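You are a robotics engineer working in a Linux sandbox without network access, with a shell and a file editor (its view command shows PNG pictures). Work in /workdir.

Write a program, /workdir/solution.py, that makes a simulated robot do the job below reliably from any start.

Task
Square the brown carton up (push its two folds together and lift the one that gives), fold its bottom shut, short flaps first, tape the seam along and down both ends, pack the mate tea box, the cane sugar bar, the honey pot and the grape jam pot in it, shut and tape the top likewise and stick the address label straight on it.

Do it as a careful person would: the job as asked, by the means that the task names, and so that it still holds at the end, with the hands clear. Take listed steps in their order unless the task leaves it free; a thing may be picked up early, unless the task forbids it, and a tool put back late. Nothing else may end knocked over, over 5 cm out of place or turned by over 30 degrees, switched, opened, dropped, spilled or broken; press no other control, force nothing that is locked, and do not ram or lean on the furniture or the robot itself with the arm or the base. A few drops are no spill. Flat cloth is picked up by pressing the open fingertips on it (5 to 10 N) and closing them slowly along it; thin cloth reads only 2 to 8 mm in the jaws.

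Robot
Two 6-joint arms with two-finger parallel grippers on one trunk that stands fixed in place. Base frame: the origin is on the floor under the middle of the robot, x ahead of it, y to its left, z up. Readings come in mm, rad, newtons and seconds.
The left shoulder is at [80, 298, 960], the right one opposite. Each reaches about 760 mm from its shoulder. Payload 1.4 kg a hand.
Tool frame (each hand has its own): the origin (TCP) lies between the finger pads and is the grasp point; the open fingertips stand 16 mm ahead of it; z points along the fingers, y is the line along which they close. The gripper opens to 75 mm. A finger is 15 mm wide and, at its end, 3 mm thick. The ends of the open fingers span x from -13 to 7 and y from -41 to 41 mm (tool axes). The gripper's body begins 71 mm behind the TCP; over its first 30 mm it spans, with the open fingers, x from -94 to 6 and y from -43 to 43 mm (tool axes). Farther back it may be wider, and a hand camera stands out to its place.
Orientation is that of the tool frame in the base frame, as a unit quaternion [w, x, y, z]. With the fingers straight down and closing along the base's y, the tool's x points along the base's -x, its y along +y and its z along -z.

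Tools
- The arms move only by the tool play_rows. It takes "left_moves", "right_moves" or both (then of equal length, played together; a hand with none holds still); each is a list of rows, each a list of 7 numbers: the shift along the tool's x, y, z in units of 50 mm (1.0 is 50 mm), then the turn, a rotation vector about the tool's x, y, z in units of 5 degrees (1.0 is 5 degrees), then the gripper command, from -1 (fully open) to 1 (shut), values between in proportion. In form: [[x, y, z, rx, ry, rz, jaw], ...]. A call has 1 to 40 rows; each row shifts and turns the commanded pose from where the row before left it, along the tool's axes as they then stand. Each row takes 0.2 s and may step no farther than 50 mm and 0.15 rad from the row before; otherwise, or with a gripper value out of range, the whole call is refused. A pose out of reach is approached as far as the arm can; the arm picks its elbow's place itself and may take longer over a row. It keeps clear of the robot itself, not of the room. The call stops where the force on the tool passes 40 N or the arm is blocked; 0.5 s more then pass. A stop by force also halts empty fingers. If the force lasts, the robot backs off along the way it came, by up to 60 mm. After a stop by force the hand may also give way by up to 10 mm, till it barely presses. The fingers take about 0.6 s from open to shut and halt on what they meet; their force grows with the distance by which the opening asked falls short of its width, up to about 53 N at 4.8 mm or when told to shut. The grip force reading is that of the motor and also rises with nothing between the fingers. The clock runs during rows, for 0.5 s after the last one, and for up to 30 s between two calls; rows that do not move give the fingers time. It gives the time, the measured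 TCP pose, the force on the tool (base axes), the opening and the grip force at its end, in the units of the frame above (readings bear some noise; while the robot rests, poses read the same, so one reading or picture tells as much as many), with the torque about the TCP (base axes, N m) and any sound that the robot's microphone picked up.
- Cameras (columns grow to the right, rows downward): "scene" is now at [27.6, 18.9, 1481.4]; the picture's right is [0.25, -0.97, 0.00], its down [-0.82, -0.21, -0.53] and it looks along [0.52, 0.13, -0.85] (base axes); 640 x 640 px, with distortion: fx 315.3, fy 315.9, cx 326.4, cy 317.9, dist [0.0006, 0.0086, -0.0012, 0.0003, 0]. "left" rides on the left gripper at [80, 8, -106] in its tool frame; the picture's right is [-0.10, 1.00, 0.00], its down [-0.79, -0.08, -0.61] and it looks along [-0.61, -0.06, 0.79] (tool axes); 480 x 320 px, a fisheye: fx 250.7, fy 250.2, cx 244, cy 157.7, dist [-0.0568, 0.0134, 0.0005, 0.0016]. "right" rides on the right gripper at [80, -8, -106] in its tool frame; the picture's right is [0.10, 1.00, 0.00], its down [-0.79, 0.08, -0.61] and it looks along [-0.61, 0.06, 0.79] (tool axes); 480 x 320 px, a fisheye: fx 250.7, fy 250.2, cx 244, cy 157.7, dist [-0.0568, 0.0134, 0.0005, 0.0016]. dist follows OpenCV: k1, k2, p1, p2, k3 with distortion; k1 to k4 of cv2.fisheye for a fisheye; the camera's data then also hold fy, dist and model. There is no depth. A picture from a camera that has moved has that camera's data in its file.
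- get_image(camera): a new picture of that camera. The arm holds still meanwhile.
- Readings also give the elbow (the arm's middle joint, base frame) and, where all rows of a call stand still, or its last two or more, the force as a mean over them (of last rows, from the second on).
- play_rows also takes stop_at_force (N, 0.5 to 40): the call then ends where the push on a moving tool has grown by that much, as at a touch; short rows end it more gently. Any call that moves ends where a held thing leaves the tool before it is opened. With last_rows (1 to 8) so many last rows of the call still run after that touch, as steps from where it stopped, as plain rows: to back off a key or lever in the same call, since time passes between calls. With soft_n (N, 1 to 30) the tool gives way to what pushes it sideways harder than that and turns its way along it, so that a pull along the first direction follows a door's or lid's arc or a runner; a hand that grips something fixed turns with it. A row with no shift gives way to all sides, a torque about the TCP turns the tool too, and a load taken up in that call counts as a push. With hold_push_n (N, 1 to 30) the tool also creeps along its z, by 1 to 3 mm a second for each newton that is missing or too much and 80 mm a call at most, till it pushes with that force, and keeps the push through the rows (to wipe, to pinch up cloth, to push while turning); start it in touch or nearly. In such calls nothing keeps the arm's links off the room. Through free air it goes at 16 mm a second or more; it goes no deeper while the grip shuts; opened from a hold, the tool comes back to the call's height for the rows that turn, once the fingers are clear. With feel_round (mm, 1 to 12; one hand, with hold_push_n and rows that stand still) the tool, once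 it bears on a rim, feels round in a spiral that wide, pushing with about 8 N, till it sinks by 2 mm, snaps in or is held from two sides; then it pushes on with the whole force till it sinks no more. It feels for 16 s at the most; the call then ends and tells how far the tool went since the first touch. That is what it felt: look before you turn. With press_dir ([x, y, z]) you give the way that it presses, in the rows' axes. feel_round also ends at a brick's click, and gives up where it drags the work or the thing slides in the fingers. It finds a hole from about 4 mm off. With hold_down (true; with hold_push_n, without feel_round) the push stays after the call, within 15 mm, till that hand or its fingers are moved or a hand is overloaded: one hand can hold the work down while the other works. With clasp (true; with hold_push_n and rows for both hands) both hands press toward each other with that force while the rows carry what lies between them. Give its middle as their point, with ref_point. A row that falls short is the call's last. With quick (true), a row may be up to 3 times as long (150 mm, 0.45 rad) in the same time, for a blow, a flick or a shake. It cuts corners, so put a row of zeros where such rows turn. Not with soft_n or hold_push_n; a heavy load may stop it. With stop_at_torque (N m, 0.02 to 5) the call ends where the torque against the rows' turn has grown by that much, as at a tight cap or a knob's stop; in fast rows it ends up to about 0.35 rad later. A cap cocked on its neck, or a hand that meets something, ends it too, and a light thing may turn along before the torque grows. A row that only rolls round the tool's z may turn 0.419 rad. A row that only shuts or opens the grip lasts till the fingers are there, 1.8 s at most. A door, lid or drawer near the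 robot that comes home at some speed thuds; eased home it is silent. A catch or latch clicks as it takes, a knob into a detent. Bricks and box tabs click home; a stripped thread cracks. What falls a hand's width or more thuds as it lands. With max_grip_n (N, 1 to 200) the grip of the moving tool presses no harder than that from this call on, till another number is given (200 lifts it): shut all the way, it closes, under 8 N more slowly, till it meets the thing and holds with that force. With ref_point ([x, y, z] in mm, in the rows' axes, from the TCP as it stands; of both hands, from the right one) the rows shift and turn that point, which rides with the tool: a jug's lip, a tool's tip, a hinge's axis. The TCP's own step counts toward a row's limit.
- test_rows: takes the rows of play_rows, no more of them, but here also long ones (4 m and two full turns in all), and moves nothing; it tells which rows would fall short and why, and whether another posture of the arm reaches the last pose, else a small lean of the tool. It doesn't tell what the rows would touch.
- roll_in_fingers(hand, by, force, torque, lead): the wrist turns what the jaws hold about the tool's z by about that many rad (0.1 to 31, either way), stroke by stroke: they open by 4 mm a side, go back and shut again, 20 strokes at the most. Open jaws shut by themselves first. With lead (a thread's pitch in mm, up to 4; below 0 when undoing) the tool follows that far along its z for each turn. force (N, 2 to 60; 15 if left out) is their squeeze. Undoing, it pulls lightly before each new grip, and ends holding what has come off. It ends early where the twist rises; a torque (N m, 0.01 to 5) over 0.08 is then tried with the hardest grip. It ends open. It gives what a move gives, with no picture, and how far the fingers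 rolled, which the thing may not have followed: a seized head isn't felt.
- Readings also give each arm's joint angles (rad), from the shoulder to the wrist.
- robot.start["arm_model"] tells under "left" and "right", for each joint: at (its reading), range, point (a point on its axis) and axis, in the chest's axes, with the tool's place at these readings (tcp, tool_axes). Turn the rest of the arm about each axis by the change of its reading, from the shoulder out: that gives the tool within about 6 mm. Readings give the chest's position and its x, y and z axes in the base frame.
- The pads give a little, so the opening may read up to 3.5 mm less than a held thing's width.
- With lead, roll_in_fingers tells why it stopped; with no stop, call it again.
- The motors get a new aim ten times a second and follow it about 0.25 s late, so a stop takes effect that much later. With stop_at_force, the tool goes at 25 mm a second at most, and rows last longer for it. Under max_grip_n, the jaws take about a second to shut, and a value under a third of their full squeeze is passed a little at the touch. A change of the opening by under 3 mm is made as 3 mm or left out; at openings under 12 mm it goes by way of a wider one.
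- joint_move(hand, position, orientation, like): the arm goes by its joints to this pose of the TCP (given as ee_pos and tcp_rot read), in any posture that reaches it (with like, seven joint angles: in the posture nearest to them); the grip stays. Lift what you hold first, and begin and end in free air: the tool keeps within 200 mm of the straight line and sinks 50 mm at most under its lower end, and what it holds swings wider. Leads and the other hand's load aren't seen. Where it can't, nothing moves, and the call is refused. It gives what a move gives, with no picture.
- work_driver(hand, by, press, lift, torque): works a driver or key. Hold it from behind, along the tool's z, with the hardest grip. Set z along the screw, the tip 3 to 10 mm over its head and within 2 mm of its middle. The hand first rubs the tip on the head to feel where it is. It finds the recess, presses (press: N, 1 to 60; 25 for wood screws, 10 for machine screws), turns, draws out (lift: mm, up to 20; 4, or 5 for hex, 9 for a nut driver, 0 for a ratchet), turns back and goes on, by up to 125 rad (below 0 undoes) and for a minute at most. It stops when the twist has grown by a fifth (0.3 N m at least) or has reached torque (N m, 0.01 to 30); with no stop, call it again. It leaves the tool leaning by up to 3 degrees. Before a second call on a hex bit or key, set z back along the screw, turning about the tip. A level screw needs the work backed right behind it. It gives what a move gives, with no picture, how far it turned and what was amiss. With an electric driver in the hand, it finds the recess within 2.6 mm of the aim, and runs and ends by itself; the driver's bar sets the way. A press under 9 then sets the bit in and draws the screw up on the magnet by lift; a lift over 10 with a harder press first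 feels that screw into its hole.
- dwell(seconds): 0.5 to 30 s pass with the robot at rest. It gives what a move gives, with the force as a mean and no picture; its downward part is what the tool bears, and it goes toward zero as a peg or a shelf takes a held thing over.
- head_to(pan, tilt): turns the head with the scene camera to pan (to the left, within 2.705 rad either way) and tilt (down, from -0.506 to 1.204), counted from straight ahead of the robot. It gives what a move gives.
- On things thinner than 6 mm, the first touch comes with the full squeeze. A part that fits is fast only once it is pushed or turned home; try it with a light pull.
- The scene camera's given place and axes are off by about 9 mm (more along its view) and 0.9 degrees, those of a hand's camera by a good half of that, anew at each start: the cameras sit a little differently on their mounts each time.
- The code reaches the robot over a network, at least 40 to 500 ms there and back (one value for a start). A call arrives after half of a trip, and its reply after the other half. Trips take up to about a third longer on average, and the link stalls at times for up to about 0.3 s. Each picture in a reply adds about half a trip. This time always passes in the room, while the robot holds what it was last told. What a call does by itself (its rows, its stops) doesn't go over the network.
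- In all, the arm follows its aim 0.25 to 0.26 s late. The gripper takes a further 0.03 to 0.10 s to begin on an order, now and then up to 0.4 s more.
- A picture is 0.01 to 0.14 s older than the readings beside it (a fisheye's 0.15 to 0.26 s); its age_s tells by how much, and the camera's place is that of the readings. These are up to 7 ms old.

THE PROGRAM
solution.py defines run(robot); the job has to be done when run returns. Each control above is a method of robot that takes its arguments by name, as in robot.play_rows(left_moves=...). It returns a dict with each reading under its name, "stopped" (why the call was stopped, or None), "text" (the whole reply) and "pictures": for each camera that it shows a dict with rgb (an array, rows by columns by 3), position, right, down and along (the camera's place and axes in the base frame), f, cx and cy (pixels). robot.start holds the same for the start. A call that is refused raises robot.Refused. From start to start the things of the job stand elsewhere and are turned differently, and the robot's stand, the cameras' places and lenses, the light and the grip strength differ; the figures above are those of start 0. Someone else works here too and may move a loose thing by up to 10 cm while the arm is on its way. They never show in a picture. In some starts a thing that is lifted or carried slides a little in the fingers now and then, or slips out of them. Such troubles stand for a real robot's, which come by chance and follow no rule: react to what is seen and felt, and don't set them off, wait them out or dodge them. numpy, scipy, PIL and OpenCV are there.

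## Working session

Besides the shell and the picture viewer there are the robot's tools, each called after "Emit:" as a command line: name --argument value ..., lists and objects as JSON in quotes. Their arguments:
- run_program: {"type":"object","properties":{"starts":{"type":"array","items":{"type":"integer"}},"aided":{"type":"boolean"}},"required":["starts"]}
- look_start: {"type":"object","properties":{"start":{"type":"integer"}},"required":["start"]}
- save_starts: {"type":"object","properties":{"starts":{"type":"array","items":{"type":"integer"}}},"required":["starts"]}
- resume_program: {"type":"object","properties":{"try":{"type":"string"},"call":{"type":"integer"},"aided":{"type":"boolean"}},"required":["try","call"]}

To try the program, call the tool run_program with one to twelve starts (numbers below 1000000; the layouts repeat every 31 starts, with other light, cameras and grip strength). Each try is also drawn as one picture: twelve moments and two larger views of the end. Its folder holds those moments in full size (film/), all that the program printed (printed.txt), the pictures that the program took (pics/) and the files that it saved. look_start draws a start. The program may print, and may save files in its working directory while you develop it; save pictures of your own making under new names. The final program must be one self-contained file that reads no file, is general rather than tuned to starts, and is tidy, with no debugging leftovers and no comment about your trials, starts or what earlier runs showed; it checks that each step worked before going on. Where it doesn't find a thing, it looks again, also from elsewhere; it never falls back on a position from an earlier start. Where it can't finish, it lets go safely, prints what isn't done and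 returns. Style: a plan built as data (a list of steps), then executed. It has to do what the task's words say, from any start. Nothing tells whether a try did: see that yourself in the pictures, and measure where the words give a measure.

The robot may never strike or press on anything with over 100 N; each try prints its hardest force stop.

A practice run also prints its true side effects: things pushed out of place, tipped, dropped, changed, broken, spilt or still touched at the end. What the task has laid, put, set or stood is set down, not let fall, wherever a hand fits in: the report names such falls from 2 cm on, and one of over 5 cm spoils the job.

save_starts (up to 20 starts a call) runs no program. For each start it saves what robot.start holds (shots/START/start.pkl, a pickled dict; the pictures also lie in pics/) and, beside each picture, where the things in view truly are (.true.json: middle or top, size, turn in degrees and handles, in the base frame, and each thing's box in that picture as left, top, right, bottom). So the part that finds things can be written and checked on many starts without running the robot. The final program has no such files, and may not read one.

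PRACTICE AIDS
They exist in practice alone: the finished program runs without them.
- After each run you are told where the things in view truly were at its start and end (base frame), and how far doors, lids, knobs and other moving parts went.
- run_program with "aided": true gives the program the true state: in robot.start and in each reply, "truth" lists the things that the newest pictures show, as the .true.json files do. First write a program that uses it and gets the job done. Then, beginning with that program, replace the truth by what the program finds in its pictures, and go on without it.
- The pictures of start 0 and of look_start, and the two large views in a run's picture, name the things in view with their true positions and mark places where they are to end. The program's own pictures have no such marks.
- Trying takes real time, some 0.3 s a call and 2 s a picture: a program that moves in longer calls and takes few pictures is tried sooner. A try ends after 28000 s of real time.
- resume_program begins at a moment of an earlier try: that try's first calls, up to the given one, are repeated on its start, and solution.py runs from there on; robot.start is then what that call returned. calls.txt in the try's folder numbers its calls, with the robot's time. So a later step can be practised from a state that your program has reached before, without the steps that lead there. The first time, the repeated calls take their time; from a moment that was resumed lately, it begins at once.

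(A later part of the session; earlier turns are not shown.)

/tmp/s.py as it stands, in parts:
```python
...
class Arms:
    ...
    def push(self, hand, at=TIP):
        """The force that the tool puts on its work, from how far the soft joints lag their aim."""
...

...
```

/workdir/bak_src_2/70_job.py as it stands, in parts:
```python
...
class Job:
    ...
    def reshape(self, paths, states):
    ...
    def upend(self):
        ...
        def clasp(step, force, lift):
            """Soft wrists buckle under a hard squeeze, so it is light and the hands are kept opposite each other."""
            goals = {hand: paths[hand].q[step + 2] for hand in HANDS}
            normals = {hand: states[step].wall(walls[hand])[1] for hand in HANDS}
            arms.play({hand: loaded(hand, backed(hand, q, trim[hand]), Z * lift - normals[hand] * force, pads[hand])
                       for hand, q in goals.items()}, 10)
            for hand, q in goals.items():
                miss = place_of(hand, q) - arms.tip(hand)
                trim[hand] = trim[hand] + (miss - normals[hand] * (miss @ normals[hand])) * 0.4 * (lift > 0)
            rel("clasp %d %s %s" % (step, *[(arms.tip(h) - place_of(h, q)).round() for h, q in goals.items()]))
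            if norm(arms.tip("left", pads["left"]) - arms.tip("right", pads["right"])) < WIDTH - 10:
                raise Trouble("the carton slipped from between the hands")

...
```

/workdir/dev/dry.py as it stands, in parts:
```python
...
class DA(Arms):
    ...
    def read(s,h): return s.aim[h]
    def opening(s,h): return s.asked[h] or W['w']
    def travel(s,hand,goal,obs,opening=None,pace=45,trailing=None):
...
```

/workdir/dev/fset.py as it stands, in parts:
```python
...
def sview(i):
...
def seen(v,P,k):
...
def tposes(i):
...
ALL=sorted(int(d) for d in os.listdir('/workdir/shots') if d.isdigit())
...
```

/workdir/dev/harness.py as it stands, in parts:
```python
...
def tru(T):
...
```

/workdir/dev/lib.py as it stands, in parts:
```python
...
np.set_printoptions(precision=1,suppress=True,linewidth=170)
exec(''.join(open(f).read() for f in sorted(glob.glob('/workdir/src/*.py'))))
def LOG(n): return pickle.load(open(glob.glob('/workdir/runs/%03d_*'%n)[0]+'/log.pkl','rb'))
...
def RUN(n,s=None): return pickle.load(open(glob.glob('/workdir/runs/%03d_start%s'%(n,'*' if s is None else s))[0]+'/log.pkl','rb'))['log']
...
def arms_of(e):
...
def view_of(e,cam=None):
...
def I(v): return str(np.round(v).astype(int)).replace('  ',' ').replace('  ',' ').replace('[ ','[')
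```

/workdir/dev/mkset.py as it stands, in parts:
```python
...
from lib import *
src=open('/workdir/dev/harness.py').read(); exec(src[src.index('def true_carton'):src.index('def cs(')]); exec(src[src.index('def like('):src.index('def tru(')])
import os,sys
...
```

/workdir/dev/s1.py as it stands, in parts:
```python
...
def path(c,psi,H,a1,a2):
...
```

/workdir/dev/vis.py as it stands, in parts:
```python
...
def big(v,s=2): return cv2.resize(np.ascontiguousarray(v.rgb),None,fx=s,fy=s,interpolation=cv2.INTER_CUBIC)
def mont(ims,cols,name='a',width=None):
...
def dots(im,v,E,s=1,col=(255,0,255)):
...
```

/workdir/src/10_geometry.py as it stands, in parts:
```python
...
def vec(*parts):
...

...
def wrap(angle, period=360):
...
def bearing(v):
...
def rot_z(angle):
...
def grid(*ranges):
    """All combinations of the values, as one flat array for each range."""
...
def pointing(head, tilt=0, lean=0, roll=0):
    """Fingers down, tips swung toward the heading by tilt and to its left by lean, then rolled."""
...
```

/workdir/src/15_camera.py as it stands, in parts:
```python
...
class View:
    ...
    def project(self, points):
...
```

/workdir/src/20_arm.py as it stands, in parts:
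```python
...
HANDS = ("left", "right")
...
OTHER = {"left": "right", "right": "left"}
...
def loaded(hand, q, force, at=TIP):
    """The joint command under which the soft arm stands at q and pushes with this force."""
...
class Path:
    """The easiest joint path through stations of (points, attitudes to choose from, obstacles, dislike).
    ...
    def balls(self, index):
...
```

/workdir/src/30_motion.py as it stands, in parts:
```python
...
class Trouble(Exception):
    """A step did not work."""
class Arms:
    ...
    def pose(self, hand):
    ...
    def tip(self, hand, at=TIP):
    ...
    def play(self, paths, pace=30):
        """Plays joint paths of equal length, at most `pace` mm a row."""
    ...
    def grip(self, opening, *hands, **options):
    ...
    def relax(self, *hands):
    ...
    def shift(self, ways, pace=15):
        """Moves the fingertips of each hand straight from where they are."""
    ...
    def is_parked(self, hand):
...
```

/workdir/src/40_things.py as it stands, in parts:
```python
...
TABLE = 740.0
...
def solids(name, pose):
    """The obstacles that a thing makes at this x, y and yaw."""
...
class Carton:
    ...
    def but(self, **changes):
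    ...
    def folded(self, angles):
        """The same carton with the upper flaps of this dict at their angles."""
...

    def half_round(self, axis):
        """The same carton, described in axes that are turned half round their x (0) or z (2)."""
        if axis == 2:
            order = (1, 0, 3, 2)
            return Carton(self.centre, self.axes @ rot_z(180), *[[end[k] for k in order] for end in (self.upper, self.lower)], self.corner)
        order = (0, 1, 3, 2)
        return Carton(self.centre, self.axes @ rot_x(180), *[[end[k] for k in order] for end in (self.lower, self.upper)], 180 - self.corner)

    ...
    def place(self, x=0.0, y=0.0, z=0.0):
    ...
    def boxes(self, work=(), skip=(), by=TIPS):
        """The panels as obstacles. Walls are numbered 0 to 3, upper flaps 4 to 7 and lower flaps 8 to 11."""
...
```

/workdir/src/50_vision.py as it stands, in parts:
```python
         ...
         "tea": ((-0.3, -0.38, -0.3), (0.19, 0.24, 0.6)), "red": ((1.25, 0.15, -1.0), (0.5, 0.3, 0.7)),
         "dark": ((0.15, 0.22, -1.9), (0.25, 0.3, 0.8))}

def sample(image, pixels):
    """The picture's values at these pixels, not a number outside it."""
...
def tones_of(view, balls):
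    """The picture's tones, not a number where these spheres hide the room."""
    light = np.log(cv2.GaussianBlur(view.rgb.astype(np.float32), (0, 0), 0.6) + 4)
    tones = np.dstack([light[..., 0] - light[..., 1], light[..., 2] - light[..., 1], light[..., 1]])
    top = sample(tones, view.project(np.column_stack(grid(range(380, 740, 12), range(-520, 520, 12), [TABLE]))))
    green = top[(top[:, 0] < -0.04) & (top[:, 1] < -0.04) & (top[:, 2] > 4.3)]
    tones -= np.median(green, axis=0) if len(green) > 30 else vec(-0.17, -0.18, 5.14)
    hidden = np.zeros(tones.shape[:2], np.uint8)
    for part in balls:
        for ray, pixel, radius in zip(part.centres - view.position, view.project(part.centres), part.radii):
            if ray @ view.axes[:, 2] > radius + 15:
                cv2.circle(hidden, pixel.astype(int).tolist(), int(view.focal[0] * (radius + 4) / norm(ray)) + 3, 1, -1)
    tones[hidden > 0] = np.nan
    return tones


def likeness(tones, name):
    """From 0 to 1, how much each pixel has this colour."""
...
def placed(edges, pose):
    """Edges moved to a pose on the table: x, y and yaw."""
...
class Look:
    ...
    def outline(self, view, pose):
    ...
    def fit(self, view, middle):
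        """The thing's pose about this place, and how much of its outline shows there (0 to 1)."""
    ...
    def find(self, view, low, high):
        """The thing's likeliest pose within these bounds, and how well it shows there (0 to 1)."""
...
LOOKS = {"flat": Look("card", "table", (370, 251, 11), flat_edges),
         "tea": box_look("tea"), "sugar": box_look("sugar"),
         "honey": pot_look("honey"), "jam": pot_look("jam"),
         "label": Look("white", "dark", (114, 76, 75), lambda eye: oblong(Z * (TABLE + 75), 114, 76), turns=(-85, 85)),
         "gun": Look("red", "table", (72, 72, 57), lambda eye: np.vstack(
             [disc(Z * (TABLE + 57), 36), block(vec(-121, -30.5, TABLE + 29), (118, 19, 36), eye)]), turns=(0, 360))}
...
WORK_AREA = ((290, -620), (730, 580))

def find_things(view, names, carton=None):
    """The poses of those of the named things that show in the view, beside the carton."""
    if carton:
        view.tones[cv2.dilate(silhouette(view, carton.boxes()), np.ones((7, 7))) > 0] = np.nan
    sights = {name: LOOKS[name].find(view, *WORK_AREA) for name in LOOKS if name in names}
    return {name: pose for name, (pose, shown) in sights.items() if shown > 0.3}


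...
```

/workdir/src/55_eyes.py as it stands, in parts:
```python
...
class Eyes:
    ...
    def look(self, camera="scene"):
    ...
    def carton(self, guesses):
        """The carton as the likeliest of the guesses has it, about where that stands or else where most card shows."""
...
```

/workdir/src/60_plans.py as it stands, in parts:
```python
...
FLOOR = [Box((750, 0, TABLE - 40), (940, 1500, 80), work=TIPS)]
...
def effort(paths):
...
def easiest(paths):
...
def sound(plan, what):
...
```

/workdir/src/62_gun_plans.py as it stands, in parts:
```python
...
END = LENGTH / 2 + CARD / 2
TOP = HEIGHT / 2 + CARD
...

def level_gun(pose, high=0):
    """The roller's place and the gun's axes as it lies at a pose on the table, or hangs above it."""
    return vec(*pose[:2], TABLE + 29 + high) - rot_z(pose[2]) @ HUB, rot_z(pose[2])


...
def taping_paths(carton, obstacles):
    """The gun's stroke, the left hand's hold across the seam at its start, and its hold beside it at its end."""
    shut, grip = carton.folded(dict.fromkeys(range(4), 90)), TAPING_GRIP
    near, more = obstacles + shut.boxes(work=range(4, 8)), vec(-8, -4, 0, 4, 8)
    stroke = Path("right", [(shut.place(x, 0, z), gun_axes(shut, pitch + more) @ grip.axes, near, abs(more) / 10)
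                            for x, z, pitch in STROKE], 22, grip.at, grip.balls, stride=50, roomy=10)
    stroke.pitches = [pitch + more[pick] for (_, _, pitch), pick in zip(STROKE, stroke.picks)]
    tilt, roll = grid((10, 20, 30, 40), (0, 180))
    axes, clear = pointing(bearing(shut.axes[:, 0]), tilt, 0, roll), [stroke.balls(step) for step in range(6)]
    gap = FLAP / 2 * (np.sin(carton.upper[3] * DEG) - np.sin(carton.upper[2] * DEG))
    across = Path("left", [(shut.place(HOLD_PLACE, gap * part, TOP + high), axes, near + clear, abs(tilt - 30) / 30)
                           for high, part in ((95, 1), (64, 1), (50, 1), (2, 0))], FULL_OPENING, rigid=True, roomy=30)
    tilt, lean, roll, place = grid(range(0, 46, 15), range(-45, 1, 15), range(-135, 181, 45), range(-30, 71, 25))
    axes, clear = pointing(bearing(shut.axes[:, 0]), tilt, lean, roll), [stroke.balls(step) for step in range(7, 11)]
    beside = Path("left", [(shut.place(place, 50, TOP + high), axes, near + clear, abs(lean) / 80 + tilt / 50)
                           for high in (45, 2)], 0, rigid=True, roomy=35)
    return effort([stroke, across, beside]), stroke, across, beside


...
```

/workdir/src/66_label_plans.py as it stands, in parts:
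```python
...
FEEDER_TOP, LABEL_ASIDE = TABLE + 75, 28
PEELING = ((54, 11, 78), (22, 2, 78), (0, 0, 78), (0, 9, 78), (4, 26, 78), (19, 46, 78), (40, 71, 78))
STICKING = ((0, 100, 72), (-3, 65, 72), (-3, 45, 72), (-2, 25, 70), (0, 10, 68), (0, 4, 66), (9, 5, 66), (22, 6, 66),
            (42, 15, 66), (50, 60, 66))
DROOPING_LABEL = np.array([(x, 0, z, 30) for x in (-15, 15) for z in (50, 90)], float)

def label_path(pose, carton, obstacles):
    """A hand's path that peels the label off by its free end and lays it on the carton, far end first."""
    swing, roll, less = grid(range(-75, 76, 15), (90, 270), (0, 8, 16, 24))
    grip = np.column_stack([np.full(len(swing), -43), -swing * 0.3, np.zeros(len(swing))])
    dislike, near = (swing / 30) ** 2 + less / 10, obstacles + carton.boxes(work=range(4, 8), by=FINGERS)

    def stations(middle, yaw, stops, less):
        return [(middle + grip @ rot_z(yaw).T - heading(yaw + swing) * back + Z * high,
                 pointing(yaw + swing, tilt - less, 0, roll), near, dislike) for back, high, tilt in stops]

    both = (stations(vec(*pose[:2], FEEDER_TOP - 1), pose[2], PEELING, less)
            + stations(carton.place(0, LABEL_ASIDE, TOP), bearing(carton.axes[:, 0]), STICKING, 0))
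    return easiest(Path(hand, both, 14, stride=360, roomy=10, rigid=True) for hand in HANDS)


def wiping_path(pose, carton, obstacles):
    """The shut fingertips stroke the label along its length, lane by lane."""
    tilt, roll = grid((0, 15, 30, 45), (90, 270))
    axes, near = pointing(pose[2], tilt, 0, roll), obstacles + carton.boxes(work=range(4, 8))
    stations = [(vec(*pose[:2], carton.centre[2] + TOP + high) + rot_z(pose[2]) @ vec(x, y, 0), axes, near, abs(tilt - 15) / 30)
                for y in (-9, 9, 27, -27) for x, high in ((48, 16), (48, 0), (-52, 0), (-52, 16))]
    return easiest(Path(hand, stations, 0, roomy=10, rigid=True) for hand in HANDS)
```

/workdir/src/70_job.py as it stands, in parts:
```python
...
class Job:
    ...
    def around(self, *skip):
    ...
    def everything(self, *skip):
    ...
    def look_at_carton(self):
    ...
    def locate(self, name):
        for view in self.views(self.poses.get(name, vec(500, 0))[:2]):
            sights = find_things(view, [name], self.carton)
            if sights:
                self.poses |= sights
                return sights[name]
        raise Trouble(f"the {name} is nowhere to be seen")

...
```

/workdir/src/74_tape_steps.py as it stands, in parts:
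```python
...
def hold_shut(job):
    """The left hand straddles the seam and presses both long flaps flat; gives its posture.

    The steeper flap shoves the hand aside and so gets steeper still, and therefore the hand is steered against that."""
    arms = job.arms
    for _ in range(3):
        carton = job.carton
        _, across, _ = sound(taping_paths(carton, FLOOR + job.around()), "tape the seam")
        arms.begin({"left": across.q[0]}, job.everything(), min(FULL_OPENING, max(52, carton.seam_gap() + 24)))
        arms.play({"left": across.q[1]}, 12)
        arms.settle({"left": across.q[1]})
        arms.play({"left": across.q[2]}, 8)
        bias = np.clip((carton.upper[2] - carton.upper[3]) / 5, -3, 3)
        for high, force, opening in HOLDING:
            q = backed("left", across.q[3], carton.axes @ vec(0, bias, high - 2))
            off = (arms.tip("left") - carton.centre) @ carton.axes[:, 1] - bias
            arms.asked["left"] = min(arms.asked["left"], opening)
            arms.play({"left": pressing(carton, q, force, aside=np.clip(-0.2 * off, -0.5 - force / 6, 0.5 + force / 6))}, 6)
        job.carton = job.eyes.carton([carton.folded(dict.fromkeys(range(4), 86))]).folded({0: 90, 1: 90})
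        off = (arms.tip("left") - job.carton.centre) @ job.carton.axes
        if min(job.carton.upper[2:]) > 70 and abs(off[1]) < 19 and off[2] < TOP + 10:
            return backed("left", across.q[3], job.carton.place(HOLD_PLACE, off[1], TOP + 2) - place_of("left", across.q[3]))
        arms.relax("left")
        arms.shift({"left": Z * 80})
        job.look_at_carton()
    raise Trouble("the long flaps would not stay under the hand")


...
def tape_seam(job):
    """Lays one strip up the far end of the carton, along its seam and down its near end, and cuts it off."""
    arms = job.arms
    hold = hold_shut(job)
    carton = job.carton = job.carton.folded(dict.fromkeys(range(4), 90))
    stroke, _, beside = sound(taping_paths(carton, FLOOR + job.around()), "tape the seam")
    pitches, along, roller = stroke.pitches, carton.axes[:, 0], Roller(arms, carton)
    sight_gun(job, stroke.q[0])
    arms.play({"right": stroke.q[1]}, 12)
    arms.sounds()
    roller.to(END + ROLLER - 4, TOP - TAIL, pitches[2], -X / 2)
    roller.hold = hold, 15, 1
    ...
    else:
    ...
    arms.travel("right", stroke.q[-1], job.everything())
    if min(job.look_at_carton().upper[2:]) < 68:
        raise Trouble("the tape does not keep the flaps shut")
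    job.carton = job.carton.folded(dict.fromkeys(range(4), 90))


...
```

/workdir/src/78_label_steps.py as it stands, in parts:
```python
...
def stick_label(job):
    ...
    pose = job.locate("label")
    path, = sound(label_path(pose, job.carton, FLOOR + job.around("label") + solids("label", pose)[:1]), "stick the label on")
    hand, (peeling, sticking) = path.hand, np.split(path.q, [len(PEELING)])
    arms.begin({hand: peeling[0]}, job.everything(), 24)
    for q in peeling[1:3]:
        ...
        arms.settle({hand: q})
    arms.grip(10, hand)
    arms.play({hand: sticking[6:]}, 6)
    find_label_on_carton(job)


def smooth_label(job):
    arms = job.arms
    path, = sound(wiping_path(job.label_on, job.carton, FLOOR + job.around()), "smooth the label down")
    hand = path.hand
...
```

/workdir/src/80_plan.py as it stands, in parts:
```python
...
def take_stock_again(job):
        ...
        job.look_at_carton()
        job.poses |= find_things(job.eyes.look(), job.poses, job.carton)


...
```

```bash
cd /workdir; python3 - <<'EOF'
def sub(p,a,b):
    p='/workdir/src/'+p; s=open(p).read(); assert s.count(a)==1,(p,a,s.count(a)); open(p,'w').write(s.replace(a,b))
sub('74_tape_steps.py','''    if min(job.look_at_carton().upper[2:]) < 68:
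        raise Trouble("the tape does not keep the flaps shut")
    job.carton = job.carton.folded(dict.fromkeys(range(4), 90))
''','''    if not tape_shows(job.look_at_carton(), job.eyes.look()):
        raise Trouble("the tape does not lie all along the seam")
    job.carton = job.carton.shut()
''')
sub('74_tape_steps.py','carton = job.carton = job.carton.folded(dict.fromkeys(range(4), 90))','carton = job.carton = job.carton.shut()')
sub('74_tape_steps.py','job.eyes.carton([carton.folded(dict.fromkeys(range(4), 86))])','job.eyes.carton([carton.shut(86)])')
sub('62_gun_plans.py','shut, grip = carton.folded(dict.fromkeys(range(4), 90)), TAPING_GRIP','shut, grip = carton.shut(), TAPING_GRIP')
sub('40_things.py','''    def half_round(self, axis):''','''    def shut(self, angle=90):
        return self.but(upper=[angle] * 4)

    def half_round(self, axis):''')
sub('62_gun_plans.py','''def level_gun(pose, high=0):''','''def tape_shows(carton, view):
    """Whether the tape's colour shows along the shut carton's seam and down its near end."""
    lanes = vec(-12, -6, 6, 12, -58, -50, 50, 58)
    spots = [carton.place(x, lanes, TOP) for x in range(-100, 101, 25)] + [carton.place(-END, lanes, TOP - z) for z in (12, 26)]
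    orange = sample(view.tones, view.project(np.array(spots))) @ vec(1, -1, 0)
    return (orange[:, :4].mean(1) - orange[:, 4:].mean(1) < 0.08).sum() < 2


def level_gun(pose, high=0):''')
EOF
cd dev; python3 - <<'EOF'
from lib import *
L=RUN(103,13); print(L[-1]['T']['address label'], [k for k in L[-1]['T']])
for s,a0,a1 in ((13,745,782),(10,590,620)):
  for e in RUN(103,s):
    if a0<=e['n']<=a1 and e['name']=='play_rows':
        a,ey,d=arms_of(e); c=d['carton']; o='#%d'%e['n']
        for h in HANDS:
            if not a.is_parked(h): o+=' %s%s F%s w%.0f'%(h[0],I((a.tip(h)-c.centre)@c.axes),I(a.push(h)@c.axes),a.opening(h))
        t=e['T']['address label']; o+=' label%s yaw %.0f tilt %s n%d'%(I((t['centre']-c.centre)@c.axes),wrap(t['yaw']+90-bearing(c.axes[:,0]),180),t.get('tilt'),t['n'])
        t=e['T']['front top flap']; o+=' piv%s'%I((t['pivot']-c.centre)@c.axes)
        print(o)
EOF
```

```text
{'name': 'address label', 'centre': [442.0, 22.0, 845.0], 'size': [76.0, 114.0, 0.0], 'yaw': -121.0, 'tilt': 0, 'foot_top_z': [845.0, 845.0], 'n': 782} ['brown carton', 'mate tea box', 'inside', 'cane sugar bar', 'honey pot', 'grape jam pot', 'address label', 'label feeder', 'left bottom flap', 'left wall', 'front bottom flap', 'left top flap', 'front top flap', 'back bottom flap', 'back wall', 'back top flap', 'red tape gun', 'right top flap', 'leaflet', 'right bottom flap', 'right wall']
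#745 l[-39 40 121] F[0 0 1] w0 label[-4 30 100] yaw -3 tilt 31 n745 piv[1 -77 50]
#746 l[-40 39 120] F[0 0 1] w0 label[-5 30 98] yaw -3 tilt 31 n746 piv[1 -77 50]
#747 l[-39 39 102] F[1 0 1] w0 label[-3 29 82] yaw -3 tilt 30 n747 piv[1 -77 50]
#748 l[-38 41 102] F[0 0 1] w0 label[-2 30 82] yaw -3 tilt 30 n748 piv[1 -77 50]
#749 l[-40 39 101] F[-1 0 0] w0 label[-3 29 81] yaw -3 tilt 29 n749 piv[1 -77 50]
#750 l[-41 40 99] F[0 0 0] w0 label[-4 28 80] yaw -3 tilt 28 n750 piv[1 -77 50]
#751 l[-39 41 84] F[0 0 0] w0 label[0 29 73] yaw -3 tilt 21 n751 piv[1 -77 50]
#752 l[-39 41 79] F[1 0 1] w0 label[1 28 71] yaw -3 tilt 20 n752 piv[1 -77 50]
#753 l[-41 39 78] F[0 0 1] w0 label[-1 27 70] yaw -3 tilt 19 n753 piv[1 -77 50]
#754 l[-42 40 77] F[-1 1 1] w0 label[-1 27 70] yaw -3 tilt 19 n754 piv[1 -77 50]
#755 l[-42 40 79] F[-1 1 1] w0 label[-2 27 71] yaw -3 tilt 19 n755 piv[1 -77 50]
#756 l[-39 42 69] F[0 0 0] w0 label[2 28 67] yaw -3 tilt 16 n756 piv[1 -77 50]
#757 l[-42 42 65] F[0 0 1] w0 label[0 26 64] yaw -4 tilt 16 n757 piv[1 -77 50]
#758 l[-41 41 64] F[0 0 -1] w0 label[1 27 64] yaw -4 tilt 16 n758 piv[1 -77 50]
#759 l[-41 41 63] F[1 0 -2] w0 label[1 27 64] yaw -4 tilt 16 n759 piv[1 -77 50]
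#760 l[-41 41 63] F[0 0 -2] w0 label[1 27 64] yaw -4 tilt 15 n760 piv[1 -77 50]
#761 l[-41 41 63] F[0 0 -3] w0 label[1 27 64] yaw -4 tilt 15 n761 piv[1 -77 50]
#762 l[-41 41 62] F[-1 1 -3] w0 label[1 27 64] yaw -3 tilt 14 n762 piv[1 -77 50]
#763 l[-43 43 57] F[0 0 -2] w10 label[0 29 61] yaw -2 tilt 4 n763 piv[1 -77 50]
#764 l[-77 76 113] F[-1 1 1] w10 label[-2 30 52] yaw -2 tilt 0 n764 piv[1 -77 50]
#765 label[-2 30 52] yaw -2 tilt 0 n765 piv[1 -77 50]
#767 l[44 22 75] F[2 0 -2] w0 label[-2 30 52] yaw -2 tilt 0 n767 piv[1 -77 50]
#768 l[48 21 61] F[1 0 -2] w0 label[-2 30 52] yaw -2 tilt 0 n768 piv[1 -77 50]
#769 l[-48 23 54] F[-2 0 0] w0 label[-7 31 52] yaw -1 tilt 0 n769 piv[-3 -76 50]
#770 l[-53 24 69] F[-1 0 1] w0 label[-7 31 52] yaw -1 tilt 0 n770 piv[-3 -76 50]
#771 l[49 39 62] F[2 0 -2] w0 label[-7 31 52] yaw -1 tilt 0 n771 piv[-3 -76 50]
#772 l[-49 40 54] F[-2 0 -1] w0 label[-12 31 52] yaw -1 tilt 0 n772 piv[-6 -76 50]
#773 l[-54 39 69] F[0 0 0] w0 label[-12 31 52] yaw -1 tilt 0 n773 piv[-6 -76 50]
#774 l[48 57 62] F[2 0 -2] w0 label[-12 31 52] yaw -1 tilt 0 n774 piv[-6 -76 50]
#775 l[-50 60 53] F[-2 -1 0] w0 label[-19 31 52] yaw 1 tilt 0 n775 piv[-10 -76 50]
#776 l[-53 58 72] F[0 0 -1] w0 label[-19 31 52] yaw 1 tilt 0 n776 piv[-10 -76 50]
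#777 l[50 3 61] F[1 0 -1] w0 label[-19 31 52] yaw 1 tilt 0 n777 piv[-10 -76 50]
#778 l[-48 5 54] F[-2 -1 0] w0 label[-25 32 52] yaw 1 tilt 0 n778 piv[-16 -74 50]
#779 l[-53 5 68] F[-1 0 2] w0 label[-25 32 52] yaw 1 tilt 0 n779 piv[-16 -74 50]
#780 l[-52 4 106] F[0 0 0] w0 label[-25 32 52] yaw 1 tilt 0 n780 piv[-16 -74 50]
#781 label[-25 32 52] yaw 1 tilt 0 n781 piv[-16 -74 50]
#590 l[-41 24 80] F[-2 -1 1] w0 label[-1 28 72] yaw 2 tilt 19 n590 piv[1 -74 50]
#591 l[-43 26 68] F[-1 -1 1] w0 label[-2 28 66] yaw 1 tilt 11 n591 piv[1 -74 50]
#592 l[-43 25 66] F[-2 -1 2] w0 label[-1 28 64] yaw 1 tilt 10 n592 piv[1 -74 50]
#593 l[-42 24 63] F[-2 -1 1] w0 label[0 29 63] yaw 2 tilt 7 n593 piv[1 -74 50]
#594 l[-42 24 63] F[-3 -1 1] w0 label[0 29 63] yaw 2 tilt 7 n594 piv[1 -74 50]
#595 l[-42 25 61] F[-1 -1 1] w0 label[-1 28 62] yaw 2 tilt 4 n595 piv[1 -74 50]
#596 l[-42 25 60] F[-2 -1 1] w0 label[-1 28 62] yaw 2 tilt 5 n596 piv[1 -74 50]
#597 l[-42 24 61] F[-2 -1 1] w0 label[0 28 62] yaw 2 tilt 5 n597 piv[1 -74 50]
#598 l[-42 23 60] F[-2 -1 1] w0 label[-1 28 62] yaw 2 tilt 5 n598 piv[1 -74 50]
#599 l[-42 24 60] F[-2 -1 1] w0 label[-1 28 62] yaw 2 tilt 5 n599 piv[1 -74 50]
#600 l[-44 23 57] F[-1 -1 1] w10 label[-3 29 59] yaw 2 tilt 6 n600 piv[1 -74 50]
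#601 l[-90 14 114] F[-4 -2 2] w10 label[-57 15 86] yaw 2 tilt 36 n601 piv[1 -74 50]
#602 label[-436 298 200] yaw -8 tilt 86 n602 piv[1 -74 50]
#607 l[-71 365 136] F[1 1 -1] w75 label[-109 390 103] yaw 77 tilt 63 n607 piv[1 -74 50]
#609 l[-155 512 131] F[1 1 0] w75 label[-204 520 97] yaw 27 tilt 90 n609 piv[1 -74 50]
#611 l[-132 154 133] F[0 -1 1] w75 label[-158 186 95] yaw -13 tilt 87 n611 piv[1 -74 50]
#613 l[-317 392 136] F[0 2 -2] w75 label[-358 382 97] yaw 46 tilt 88 n613 piv[1 -74 50]
#615 label[-396 287 203] yaw -19 tilt 90 n615 piv[1 -74 50]
#616 r[50 -97 130] F[1 1 0] w75 label[-401 271 196] yaw 66 tilt 102 n616 piv[1 -74 50]
#618 label[-409 251 196] yaw 64 tilt 80 n618 piv[1 -74 50]
#619 l[97 112 40] F[2 -1 0] w24 label[-361 337 -52] yaw -32 tilt 0 n619 piv[1 -74 50]
#620 l[126 110 30] F[4 -1 -2] w24 label[-361 337 -52] yaw -32 tilt 0 n620 piv[1 -74 50]
```

```bash
cd /workdir; python3 - <<'EOF'
def sub(p,a,b):
    p='/workdir/src/'+p; s=open(p).read(); assert s.count(a)==1,(p,a,s.count(a)); open(p,'w').write(s.replace(a,b))
sub('50_vision.py','''def find_things(view, names, carton=None):
    """The poses of those of the named things that show in the view, beside the carton."""''','''def find_things(view, names, carton=None, known=()):
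    """The poses of those of the named things that show in the view, beside the carton and not far from a known pose."""
    def area(name):
        return np.clip(known[name][:2] + vec(-160, 160)[:, None], *WORK_AREA) if name in known else WORK_AREA
''')
sub('50_vision.py','LOOKS[name].find(view, *WORK_AREA) for name','LOOKS[name].find(view, *area(name)) for name')
sub('70_job.py','find_things(view, [name], self.carton)','find_things(view, [name], self.carton, self.poses)')
sub('80_plan.py','find_things(job.eyes.look(), job.poses, job.carton)','find_things(job.eyes.look(), job.poses, job.carton, job.poses)')
EOF
cat dev/fset2.py; cat dev/fset.py
```

```text
from fset import *
def perr(k,p,t): d=p-t; d[2]=wrap(d[2],{'gun':360,'label':360,'honey':.01,'jam':.01}.get(k,180)); return d
def expose(v,gain,balls):
    w=copy.copy(v); w.rgb=np.uint8(np.clip(v.rgb*vec(*gain),0,255)); w.tones=tones_of(w,balls); return w
def one(arg):
    kind,i,gain=arg
    if kind=='shot':
        r=R0(); r.start=START(i); a=Arms(r); v=View(r.start['pictures']['scene']); P=tposes(i); T=truth(i); t=T['brown carton inside'] if 'brown carton inside' in T else None
    else:
        e=[e for e in RUN(*i) if e['pictures'] and 'scene' in e['pictures']][1]; v,a,d=view_of(e); T=e['T']; t=T.get('inside')
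        P={k:vec(*(T[n]['centre']+rot_z(T[n]['yaw'])@vec(28,9.5,0)*(k=='gun'))[:2],T[n]['yaw']+90*(k=='label')) for k,n in TN.items() if n in T}
    if t: P['flat']=vec(*(np.array(t['top'])+rot_z(t['yaw'])@vec(75,44.5,0))[:2],t['yaw'])
    v=expose(v,gain,[a.balls(h) for h in HANDS]); o=[]
    for k in LOOKS:
        pose,sh=LOOKS[k].find(v,*WORK_AREA); vis=seen(v,P,k)
        o.append((i,gain,k,sh,perr(k,pose,P[k]) if k in P else vec(99,99,0),vis))
        if vis and k!='flat':
            w=copy.copy(v); w.tones=v.tones.copy(); m=np.zeros(v.rgb.shape[:2],np.uint8); u=v.project(placed(LOOKS[k].outline(v,P[k]),P[k])[:,0]); cv2.fillConvexPoly(m,cv2.convexHull(u.astype(np.int32)),1)
            w.tones[cv2.dilate(m,np.ones((15,15)))>0]=(0,0,0) if k!='label' else TONES['dark'][0]
            pose,sh=LOOKS[k].find(w,*WORK_AREA); o.append((i,gain,k,sh,vec(99,99,0),False))
    return o
runs=[(103,s) for s in(0,10,13,17,22)]+[(96,s) for s in (0,1,5,10,13,17)]
jobs=[('shot',i,(1,1,1)) for i in ALL]+[('run',i,g) for i in runs for g in((1,1,1),(1.15,1.2,1.3),(1.3,1.2,1.1),(.65,.65,.65))]
R=[r for o in Pool(2).map(one,jobs) for r in o]
for k in LOOKS:
    r=[x for x in R if x[2]==k]; good=lambda x:norm(x[4][:2])<30 and abs(x[4][2])<10
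    print(k,'visible',sum(x[5] for x in r),'low',[(x[0],x[1][0],round(float(x[3]),2)) for x in sorted(r,key=lambda x:x[3]) if x[5] and good(x)][:4],'\n   missed',[(x[0],x[1][0],round(float(x[3]),2),I(x[4])) for x in r if x[5] and not good(x)],'\n   false',[(x[0],x[1][0],round(float(x[3]),2),I(x[4])) for x in sorted(r,key=lambda x:-x[3]) if not x[5] and not good(x)][:3])
from vis import *
import os,sys
from multiprocessing import Pool
class R0: pass
def sview(i):
    r=R0(); r.start=START(i); a=Arms(r); v=View(r.start['pictures']['scene']); v.tones=tones_of(v,[a.balls(h) for h in HANDS]); v.camera='scene'; return v
def seen(v,P,k):
    if k not in P: return False
    L=LOOKS[k]; u=sample(v.tones,v.project(placed(L.outline(v,P[k]),P[k])[:,0])); return np.isfinite(u).mean()>.9
def tposes(i):
    T=truth(i); return {k:vec(*(T[n]['centre']+rot_z(T[n]['yaw'])@vec(28,9.5,0)*(k=='gun'))[:2],T[n]['yaw']+90*(k=='label')) for k,n in TN.items() if n in T}
ALL=sorted(int(d) for d in os.listdir('/workdir/shots') if d.isdigit())
if __name__=='__main__':
    rows={k:[] for k in ('label','sugar','tea','honey','jam','gun')}; ims=[]
    for i in ALL:
        v=sview(i); P=tposes(i); ims.append(v.rgb[120:420,100:540]); cv2.putText(ims[-1],str(i),(3,24),0,1,(255,255,0),2)
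        for k in rows:
            if seen(v,P,k):
                L=LOOKS[k]; g=np.column_stack(grid(np.linspace(-.3,.3,7)*L.size[0],np.linspace(-.3,.3,7)*L.size[1],[0]))@rot_z(P[k][2]).T+vec(*P[k][:2],TABLE+L.size[2])
                t=sample(v.tones,v.project(g)); t=t[np.argsort(t[:,2])[22:44]] if k in('label','sugar') else t
                rows[k].append(np.r_[i,np.nanmedian(t,0)*100,np.median(sample(v.rgb.astype(np.float32),v.project(g)).max(-1))])
    for k,r in rows.items():
        r=np.array(r); print(k,len(r),'min',I(r.min(0)[1:]),'med',I(np.median(r,0)[1:]),'max',I(r.max(0)[1:]),'TONE',TONES[LOOKS[k].colour])
        if k in('label','sugar'): print('  ',' '.join(I(x) for x in r[np.argsort(r[:,2])][[0,1,2,3,-4,-3,-2,-1]]))
    mont([ims[ALL.index(i)] for i in ALL[-20:]],5,width=300)
```

```bash
cd /workdir/dev; cat > /tmp/lab.py <<'EOF'
import sys; sys.path.insert(0,'/workdir/dev')
from fset import *
ims=[]
def add(v,P,tag):
    u=v.project(vec(*P['label'][:2],TABLE+75)).astype(int); sl=np.s_[u[1]-50:u[1]+50,max(0,u[0]-50):u[0]+50]
    pose,sh=LOOKS['label'].find(v,*WORK_AREA); sp=LOOKS['label'].spots(v,*WORK_AREA)
    print(tag,'%.2f'%sh,I(pose-P['label']),[(I(m),round(float(s),2)) for m,s in sp],'%.2f'%LOOKS['label'].fit(v,P['label'][:2])[1],I(np.nanmedian(v.tones[u[1]-8:u[1]+8,u[0]-8:u[0]+8].reshape(-1,3),0)*100),v.rgb[u[1]-8:u[1]+8,u[0]-8:u[0]+8].reshape(-1,3).max(0))
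    for im in (v.rgb[sl],np.uint8(np.nan_to_num(likeness(v.tones,'white'))[sl]*255),np.uint8(np.nan_to_num(likeness(v.tones,'dark'))[sl]*255)): ims.append(cv2.resize(np.ascontiguousarray(im),(200,200)))
add(sview(28),tposes(28),'28')
for i,g in (((103,22),(1,1,1)),((103,22),(1.15,1.2,1.3)),((103,10),(1.3,1.2,1.1))):
    e=[e for e in RUN(*i) if e['pictures'] and 'scene' in e['pictures']][1]; v,a,d=view_of(e); v.rgb=np.uint8(np.clip(v.rgb*vec(*g),0,255)); v.tones=tones_of(v,[a.balls(h) for h in HANDS]); add(v,tru(e['T']),str(i))
mont(ims,6)
EOF
OMP_NUM_THREADS=1 python3 /tmp/lab.py
```

```text
28 0.26 [-198 -890 45] [('[518 -596]', 0.65), ('[454 -552]', 0.33)] 0.86 [16 14 26] [248 255 255]
(103, 22) 0.67 [0 3 0] [('[642 204]', 0.33)] 0.80 [21 10 26] [252 255 255]
(103, 22) 0.03 [9 -1 0] [('[626 204]', 0.05)] 0.24 [34 7 30] [255 255 255]
(103, 10) 0.10 [8 0 -1] [('[594 284]', 0.15)] 0.29 [7 28 28] [255 255 255]
(400, 1200, 3)
```

View /workdir/v/a.png

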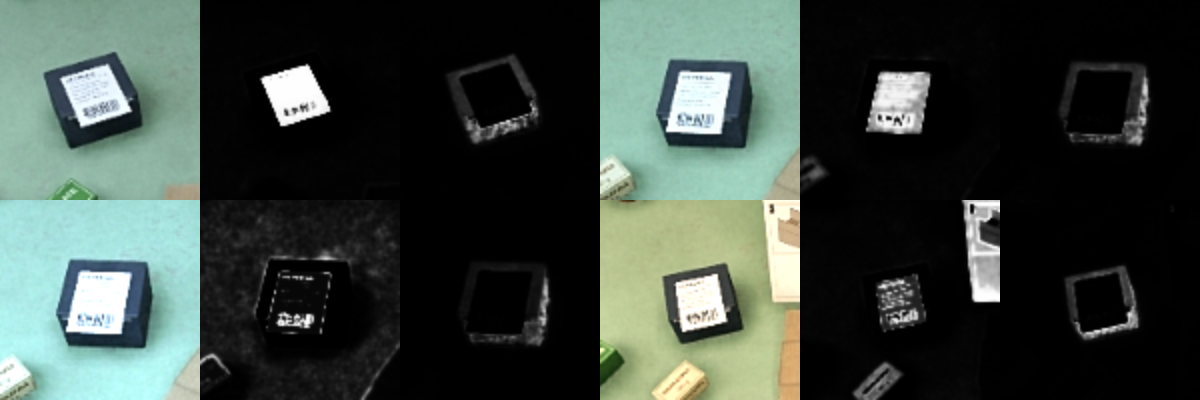

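```bash
cd /workdir/dev; cat > /tmp/fd.py <<'EOF'
import sys; sys.path.insert(0,'/workdir/dev')
from fset import *
R=[]
for i in ALL:
    v=sview(i); P=tposes(i)
    if not seen(v,P,'label'): continue
    g=np.column_stack(grid((-10,10,30,50),(-50,50),[0]))@rot_z(P['label'][2]).T+vec(*P['label'][:2],TABLE+72)
    R.append(np.r_[i,np.nanmedian(sample(v.tones,v.project(g)),0)*100])
R=np.array(R); print(len(R),np.percentile(R[:,1:],(0,10,50,90,100),axis=0))
EOF
OMP_NUM_THREADS=1 python3 /tmp/fd.py
```

```text
34 [[  -2.4    6.  -109.3]
 [   1.    11.3 -104.1]
 [   4.9   24.3  -82.7]
 [   8.2   30.4   -8.3]
 [  11.1   34.8   10.6]]
```

```bash
cd /workdir; python3 - <<'EOF'
def sub(p,a,b):
    p='/workdir/src/'+p; s=open(p).read(); assert s.count(a)==1,(p,a,s.count(a)); open(p,'w').write(s.replace(a,b))
sub('50_vision.py','"dark": ((0.15, 0.22, -1.9), (0.25, 0.3, 0.8))}','"dark": ((0.08, 0.27, -1.45), (0.25, 0.28, 0.85))}\nGLARE = (0.17, 0.11, 0.25)')
sub('50_vision.py','''    hidden = np.zeros(tones.shape[:2], np.uint8)
''','''    tones[(view.rgb.min(-1) > 225) & (view.rgb.max(-1) > 250)] = GLARE
    hidden = np.zeros(tones.shape[:2], np.uint8)
''')
EOF
cd dev; OMP_NUM_THREADS=1 python3 fset2.py | cut -c1-330
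```

```text
flat visible 50 low [(29, 1, 0.39), (4, 1, 0.4), (17, 1, 0.44), ((103, 22), 1.15, 0.52)] 
   missed [] 
   false [(19, 1, 0.32, '[25 29 1]'), (11, 1, 0.31, '[-26 102 0]'), (26, 1, 0.28, '[9 144 -1]')]
tea visible 78 low [(113, 1, 0.51), ((96, 5), 1.15, 0.54), ((96, 5), 1.3, 0.54), ((96, 5), 0.65, 0.54)] 
   missed [(111, 1, 0.7, '[-31 -17 2]')] 
   false [(16, 1, 0.29, '[-9 -21 86]'), (19, 1, 0.25, '[-4 -21 81]'), (24, 1, 0.18, '[-5 -41 -3]')]
sugar visible 79 low [(1, 1, 0.59), (21, 1, 0.61), (5, 1, 0.68), (23, 1, 0.69)] 
   missed [(111, 1, 0.86, '[-37 -19 3]')] 
   false [(17, 1, 0.49, '[99 99 0]'), ((103, 17), 1, 0.47, '[99 99 0]'), (4, 1, 0.47, '[99 99 0]')]
honey visible 76 low [((103, 17), 1.3, 0.35), ((96, 17), 1.3, 0.36), (15, 1, 0.61), (8, 1, 0.67)] 
   missed [] 
   false [(4, 1, 0.03, '[99 99 0]'), (5, 1, 0.01, '[99 99 0]'), (0, 1, 0.0, '[99 99 0]')]
jam visible 55 low [(21, 1, 0.69), ((96, 5), 0.65, 0.74), (29, 1, 0.74), ((96, 5), 1, 0.74)] 
   missed [] 
   false [(4, 1, 0.0, '[99 99 0]'), (0, 1, 0.0, '[-262 -74 0]'), (2, 1, 0.0, '[99 99 0]')]
label visible 78 low [(21, 1, 0.51), (23, 1, 0.55), (0, 1, 0.72), (108, 1, 0.72)] 
   missed [(111, 1, 0.93, '[-34 -9 2]')] 
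   false [(20, 1, 0.45, '[99 99 0]'), (113, 1, 0.43, '[99 99 0]'), (18, 1, 0.39, '[99 99 0]')]
gun visible 51 low [((96, 5), 1.15, 0.44), ((103, 22), 1, 0.45), ((103, 22), 0.65, 0.45), ((103, 22), 1.3, 0.45)] 
   missed [(4, 1, 0.49, '[6 34 -1]')] 
   false [(13, 1, 0.49, '[99 99 0]'), (7, 1, 0.14, '[-153 -15 149]'), (16, 1, 0.13, '[-153 -22 151]')]
```

```bash
cd /workdir/dev; cat > /tmp/fl.py <<'EOF'
import sys; sys.path.insert(0,'/workdir/dev')
from fset import *
ims=[]
for i,k in ((17,'sugar'),(4,'sugar'),(20,'label'),(113,'label'),(18,'label'),(13,'gun')):
    v=sview(i); pose,sh=LOOKS[k].find(v,*WORK_AREA); im=big(v,2); dots(im,v,placed(LOOKS[k].outline(v,pose),pose),2)
    u=(v.project(vec(*pose[:2],TABLE+40))*2).astype(int); im=np.pad(im,((200,200),(200,200),(0,0)))[u[1]+50:u[1]+350,u[0]+50:u[0]+350].copy(); cv2.putText(im,'%d %s %s'%(i,k,I(pose)),(3,14),0,.5,(255,255,0),1); ims.append(im)
mont(ims,3)
EOF
OMP_NUM_THREADS=1 python3 /tmp/fl.py
```

```text
(600, 900, 3)
```

View /workdir/v/a.png

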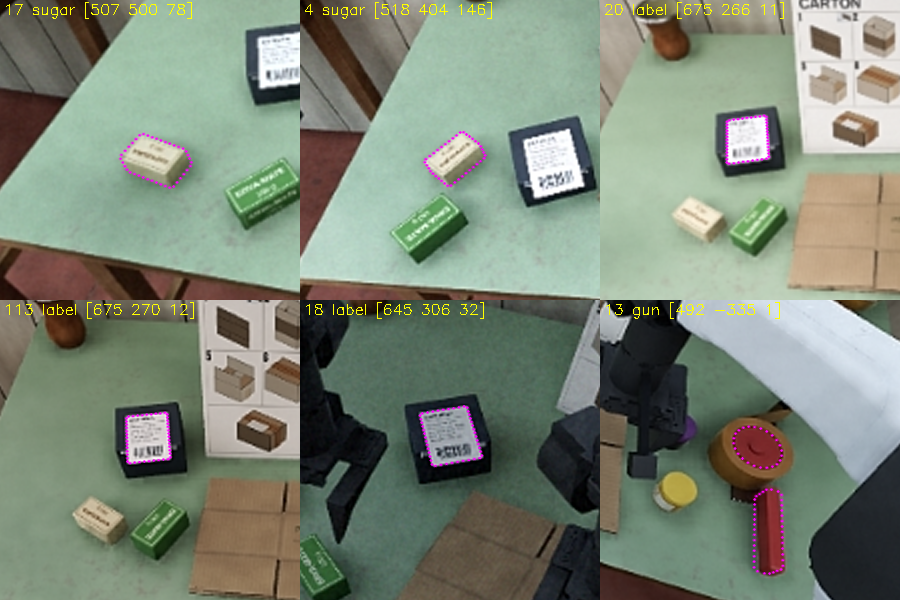

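```bash
cd /workdir; python3 - <<'EOF'
def sub(p,a,b):
    p='/workdir/src/'+p; s=open(p).read(); assert s.count(a)==1,(p,a,s.count(a)); open(p,'w').write(s.replace(a,b))
sub('66_label_plans.py','''STICKING = ((0, 100, 72), (-3, 65, 72), (-3, 45, 72), (-2, 25, 70), (0, 10, 68), (0, 4, 66), (9, 5, 66), (22, 6, 66),
            (42, 15, 66), (50, 60, 66))''','''STICKING = ((0, 100, 72), (-6, 65, 72), (-6, 45, 72), (-4, 25, 70), (0, 10, 68), (3, 4, 66), (12, 5, 66), (25, 6, 66),
            (45, 15, 66), (53, 60, 66))''')
sub('66_label_plans.py','''def label_path(pose, carton, obstacles):
    """A hand's path that peels the label off by its free end and lays it on the carton, far end first."""''','''def label_paths(pose, carton, obstacles):
    """One hand peels the label off by its free end and lays it on the carton, far end first; the other pins it there."""''')
sub('66_label_plans.py','''    return easiest(Path(hand, both, 14, stride=360, roomy=10, rigid=True) for hand in HANDS)
''','''    _, lay = easiest(Path(hand, both, 14, stride=360, roomy=10, rigid=True) for hand in HANDS)
    head, tilt, roll = grid(range(0, 360, 45), (0, 15, 30), range(0, 360, 90))
    axes, near = pointing(head, tilt, 0, roll), obstacles + carton.boxes(work=range(4, 8)) + [lay.balls(len(PEELING) + 5)]
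    pin = Path(OTHER[lay.hand], [(carton.place(x, LABEL_ASIDE, TOP + high), axes, near, tilt / 30)
                                 for x, high in ((38, 60), (38, 16), (38, 0), (12, 0))], 0, roomy=20, rigid=True)
    return effort([lay, pin]), lay, pin
''')
sub('66_label_plans.py','''    """The shut fingertips stroke the label along its length, lane by lane."""''','''    """The shut fingertips stroke the label along its length, to and fro."""''')
sub('66_label_plans.py','''rot_z(pose[2]) @ vec(x, y, 0), axes, near, abs(tilt - 15) / 30)
                for y in (-9, 9, 27, -27) for x, high in''','''rot_z(pose[2]) @ vec(x * way, y, 0), axes, near, tilt / 30)
                for y, way in ((-9, 1), (-27, -1), (9, 1), (27, -1)) for x, high in''')
sub('78_label_steps.py','''    path, = sound(label_path(pose, job.carton, FLOOR + job.around("label") + solids("label", pose)[:1]), "stick the label on")
    hand, (peeling, sticking) = path.hand, np.split(path.q, [len(PEELING)])
''','''    obstacles = FLOOR + job.around("label") + solids("label", pose)[:1]
    lay, pin = sound(label_paths(pose, job.carton.shut(), obstacles), "stick the label on")
    hand, helper, (peeling, sticking) = lay.hand, pin.hand, np.split(lay.q, [len(PEELING)])
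''')
sub('78_label_steps.py','''    arms.grip(10, hand)
    arms.play({hand: sticking[6:]}, 6)
''','''    arms.travel(helper, pin.q[0], job.everything(), 0)
    arms.play({helper: pin.q[1]}, 12)
    arms.play({helper: [loaded(helper, q, -Z * 4) for q in pin.q[2:]]}, 8)
    arms.grip(10, hand)
    arms.play({hand: sticking[6:]}, 6)
    arms.relax(helper)
    arms.shift({helper: Z * 60})
''')
sub('78_label_steps.py','wiping_path(job.label_on, job.carton,','wiping_path(job.label_on, job.carton.shut(),')
EOF
cd dev; sed -i 's/^G\[.sight_gun.\]=/G["tape_shows"]=lambda *a:True\nDE.look=lambda *a:None\n&/' dry.py; OMP_NUM_THREADS=1 V=1 timeout 560 python3 dry.py 0 2 10 12 17 22 4 28 | cut -c1-700
```

```text
 0 n409 t63 turntapeg:1 taketapeg:0 movehone:1 movehone:1 movehone:1 movejam:2 movejam:2 movejam:2 squa:1 stancartu:3 foldflap:1 truecartu:3 foldshorf:4 foldlongf:1 tapecart:4 slidcart:1 taketapeg:0 tapeseam:4 tapeseam:4 turncarto:2 setcarton:1 movetea:2 movetea:2 movetea:2 movesuga:2 movesuga:2 movesuga:2 movehone:1 movehone:1 movehone:1 movejam:2 movejam:2 movejam:2 foldshorf:2 foldlongf:1 tapecart:4 slidcart:1 taketapeg:0 tapeseam:4 tapeseam:4 taketapeg:0 sticlabeo:2 smoolabed:1
 2 n409 t68 turntapeg:1 taketapeg:0 movehone:1 movehone:1 movehone:1 movejam:1 movejam:1 movejam:1 squa:3 stancartu:2 foldflap:1 truecartu:3 foldshorf:4 foldlongf:1 tapecart:4 slidcart:1 taketapeg:0 tapeseam:4 tapeseam:4 turncarto:4 setcarton:1 movetea:4 movetea:4 movetea:4 movesuga:2 movesuga:2 movesuga:2 movehone:1 movehone:1 movehone:1 movejam:2 movejam:2 movejam:2 foldshorf:2 foldlongf:1 tapecart:4 slidcart:1 taketapeg:0 tapeseam:4 tapeseam:4 taketapeg:0 sticlabeo:6 ROUTE(stick_label l -4 -4 49) smoolabed:1
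10 n394 t57 turntapeg:1 taketapeg:0 movejam:1 movejam:1 movejam:1 squa:2 stancartu:1 foldflap:1 truecartu:3 foldshorf:4 foldlongf:1 tapecart:4 slidcart:1 taketapeg:0 tapeseam:4 tapeseam:4 turncarto:2 setcarton:1 movetea:2 movetea:2 movetea:2 movesuga:2 movesuga:2 movesuga:2 movehone:1 movehone:1 movehone:1 movejam:2 movejam:2 movejam:2 foldshorf:2 foldlongf:1 tapecart:4 slidcart:1 taketapeg:0 tapeseam:4 tapeseam:4 taketapeg:1 sticlabeo:2 smoolabed:1
12 n424 t63 turntapeg:1 taketapeg:0 movetea:1 movetea:1 movetea:1 movehone:1 movehone:1 movehone:1 movejam:1 movejam:1 movejam:1 squa:2 stancartu:1 foldflap:1 truecartu:3 foldshorf:4 foldlongf:1 tapecart:4 slidcart:1 taketapeg:0 tapeseam:4 tapeseam:4 turncarto:2 setcarton:1 movetea:2 movetea:2 movetea:2 movesuga:2 movesuga:2 movesuga:2 movehone:1 movehone:1 movehone:1 movejam:2 movejam:2 movejam:2 foldshorf:2 foldlongf:1 tapecart:4 slidcart:1 taketapeg:0 tapeseam:4 tapeseam:4 taketapeg:0 sticlabeo:2 smoolabed:1
17 n424 t60 turntapeg:1 taketapeg:0 movetea:2 movetea:2 movetea:2 movehone:1 movehone:1 movehone:1 movejam:2 movejam:2 movejam:2 squa:2 stancartu:1 foldflap:1 truecartu:3 foldshorf:4 foldlongf:1 tapecart:4 slidcart:1 taketapeg:0 tapeseam:4 tapeseam:4 turncarto:2 setcarton:1 movetea:2 movetea:2 movetea:2 movesuga:2 movesuga:2 movesuga:2 movehone:1 movehone:1 movehone:1 movejam:2 movejam:2 movejam:2 foldshorf:2 foldlongf:1 tapecart:4 slidcart:1 taketapeg:0 tapeseam:4 tapeseam:4 taketapeg:0 sticlabeo:2 smoolabed:1
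22 n430 t62 turntapeg:1 taketapeg:0 movetea:1 movetea:1 movetea:1 movehone:1 movehone:1 movehone:1 movejam:2 movejam:2 movejam:2 shifflatc:3 squa:0 stancartu:2 foldflap:1 truecartu:3 foldshorf:4 foldlongf:1 tapecart:4 slidcart:1 taketapeg:0 tapeseam:4 tapeseam:4 turncarto:2 setcarton:1 movetea:2 movetea:2 movetea:2 movesuga:2 movesuga:2 movesuga:2 movehone:1 movehone:1 movehone:1 movejam:2 movejam:2 movejam:2 foldshorf:2 foldlongf:1 tapecart:4 slidcart:1 taketapeg:0 tapeseam:4 tapeseam:4 taketapeg:1 sticlabeo:2 smoolabed:1
 4 n429 t67 turntapeg:1 taketapeg:0 movehone:1 movehone:1 movehone:1 movejam:2 movejam:2 movejam:2 shifflatc:1 shifflatc:0 shifflatc:1 squa:2 stancartu:1 foldflap:1 truecartu:3 foldshorf:4 foldlongf:1 tapecart:4 slidcart:1 taketapeg:0 tapeseam:4 tapeseam:4 turncarto:2 setcarton:3 movetea:1 movetea:1 movetea:1 movesuga:2 movesuga:2 movesuga:2 movehone:0 movehone:0 movehone:0 movejam:1 movejam:1 movejam:1 foldshorf:2 foldlongf:1 tapecart:4 slidcart:1 taketapeg:0 tapeseam:4 tapeseam:4 taketapeg:1 sticlabeo:3 smoolabed:1
28 n433 t69 turntapeg:1 taketapeg:0 movetea:2 movetea:2 movetea:2 movehone:1 movehone:1 movehone:1 movejam:4 movejam:4 movejam:4 squa:1 stancartu:1 foldflap:1 truecartu:5 foldshorf:4 foldlongf:1 tapecart:5 slidcart:1 taketapeg:0 tapeseam:5 tapeseam:5 turncarto:2 setcarton:1 slidcart:0 movetea:2 movetea:2 movetea:2 movesuga:2 movesuga:2 movesuga:2 movehone:1 movehone:1 movehone:1 movejam:2 movejam:2 movejam:2 foldshorf:2 foldlongf:1 tapecart:4 slidcart:1 taketapeg:0 tapeseam:4 tapeseam:4 taketapeg:0 sticlabeo:4 smoolabed:2
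```

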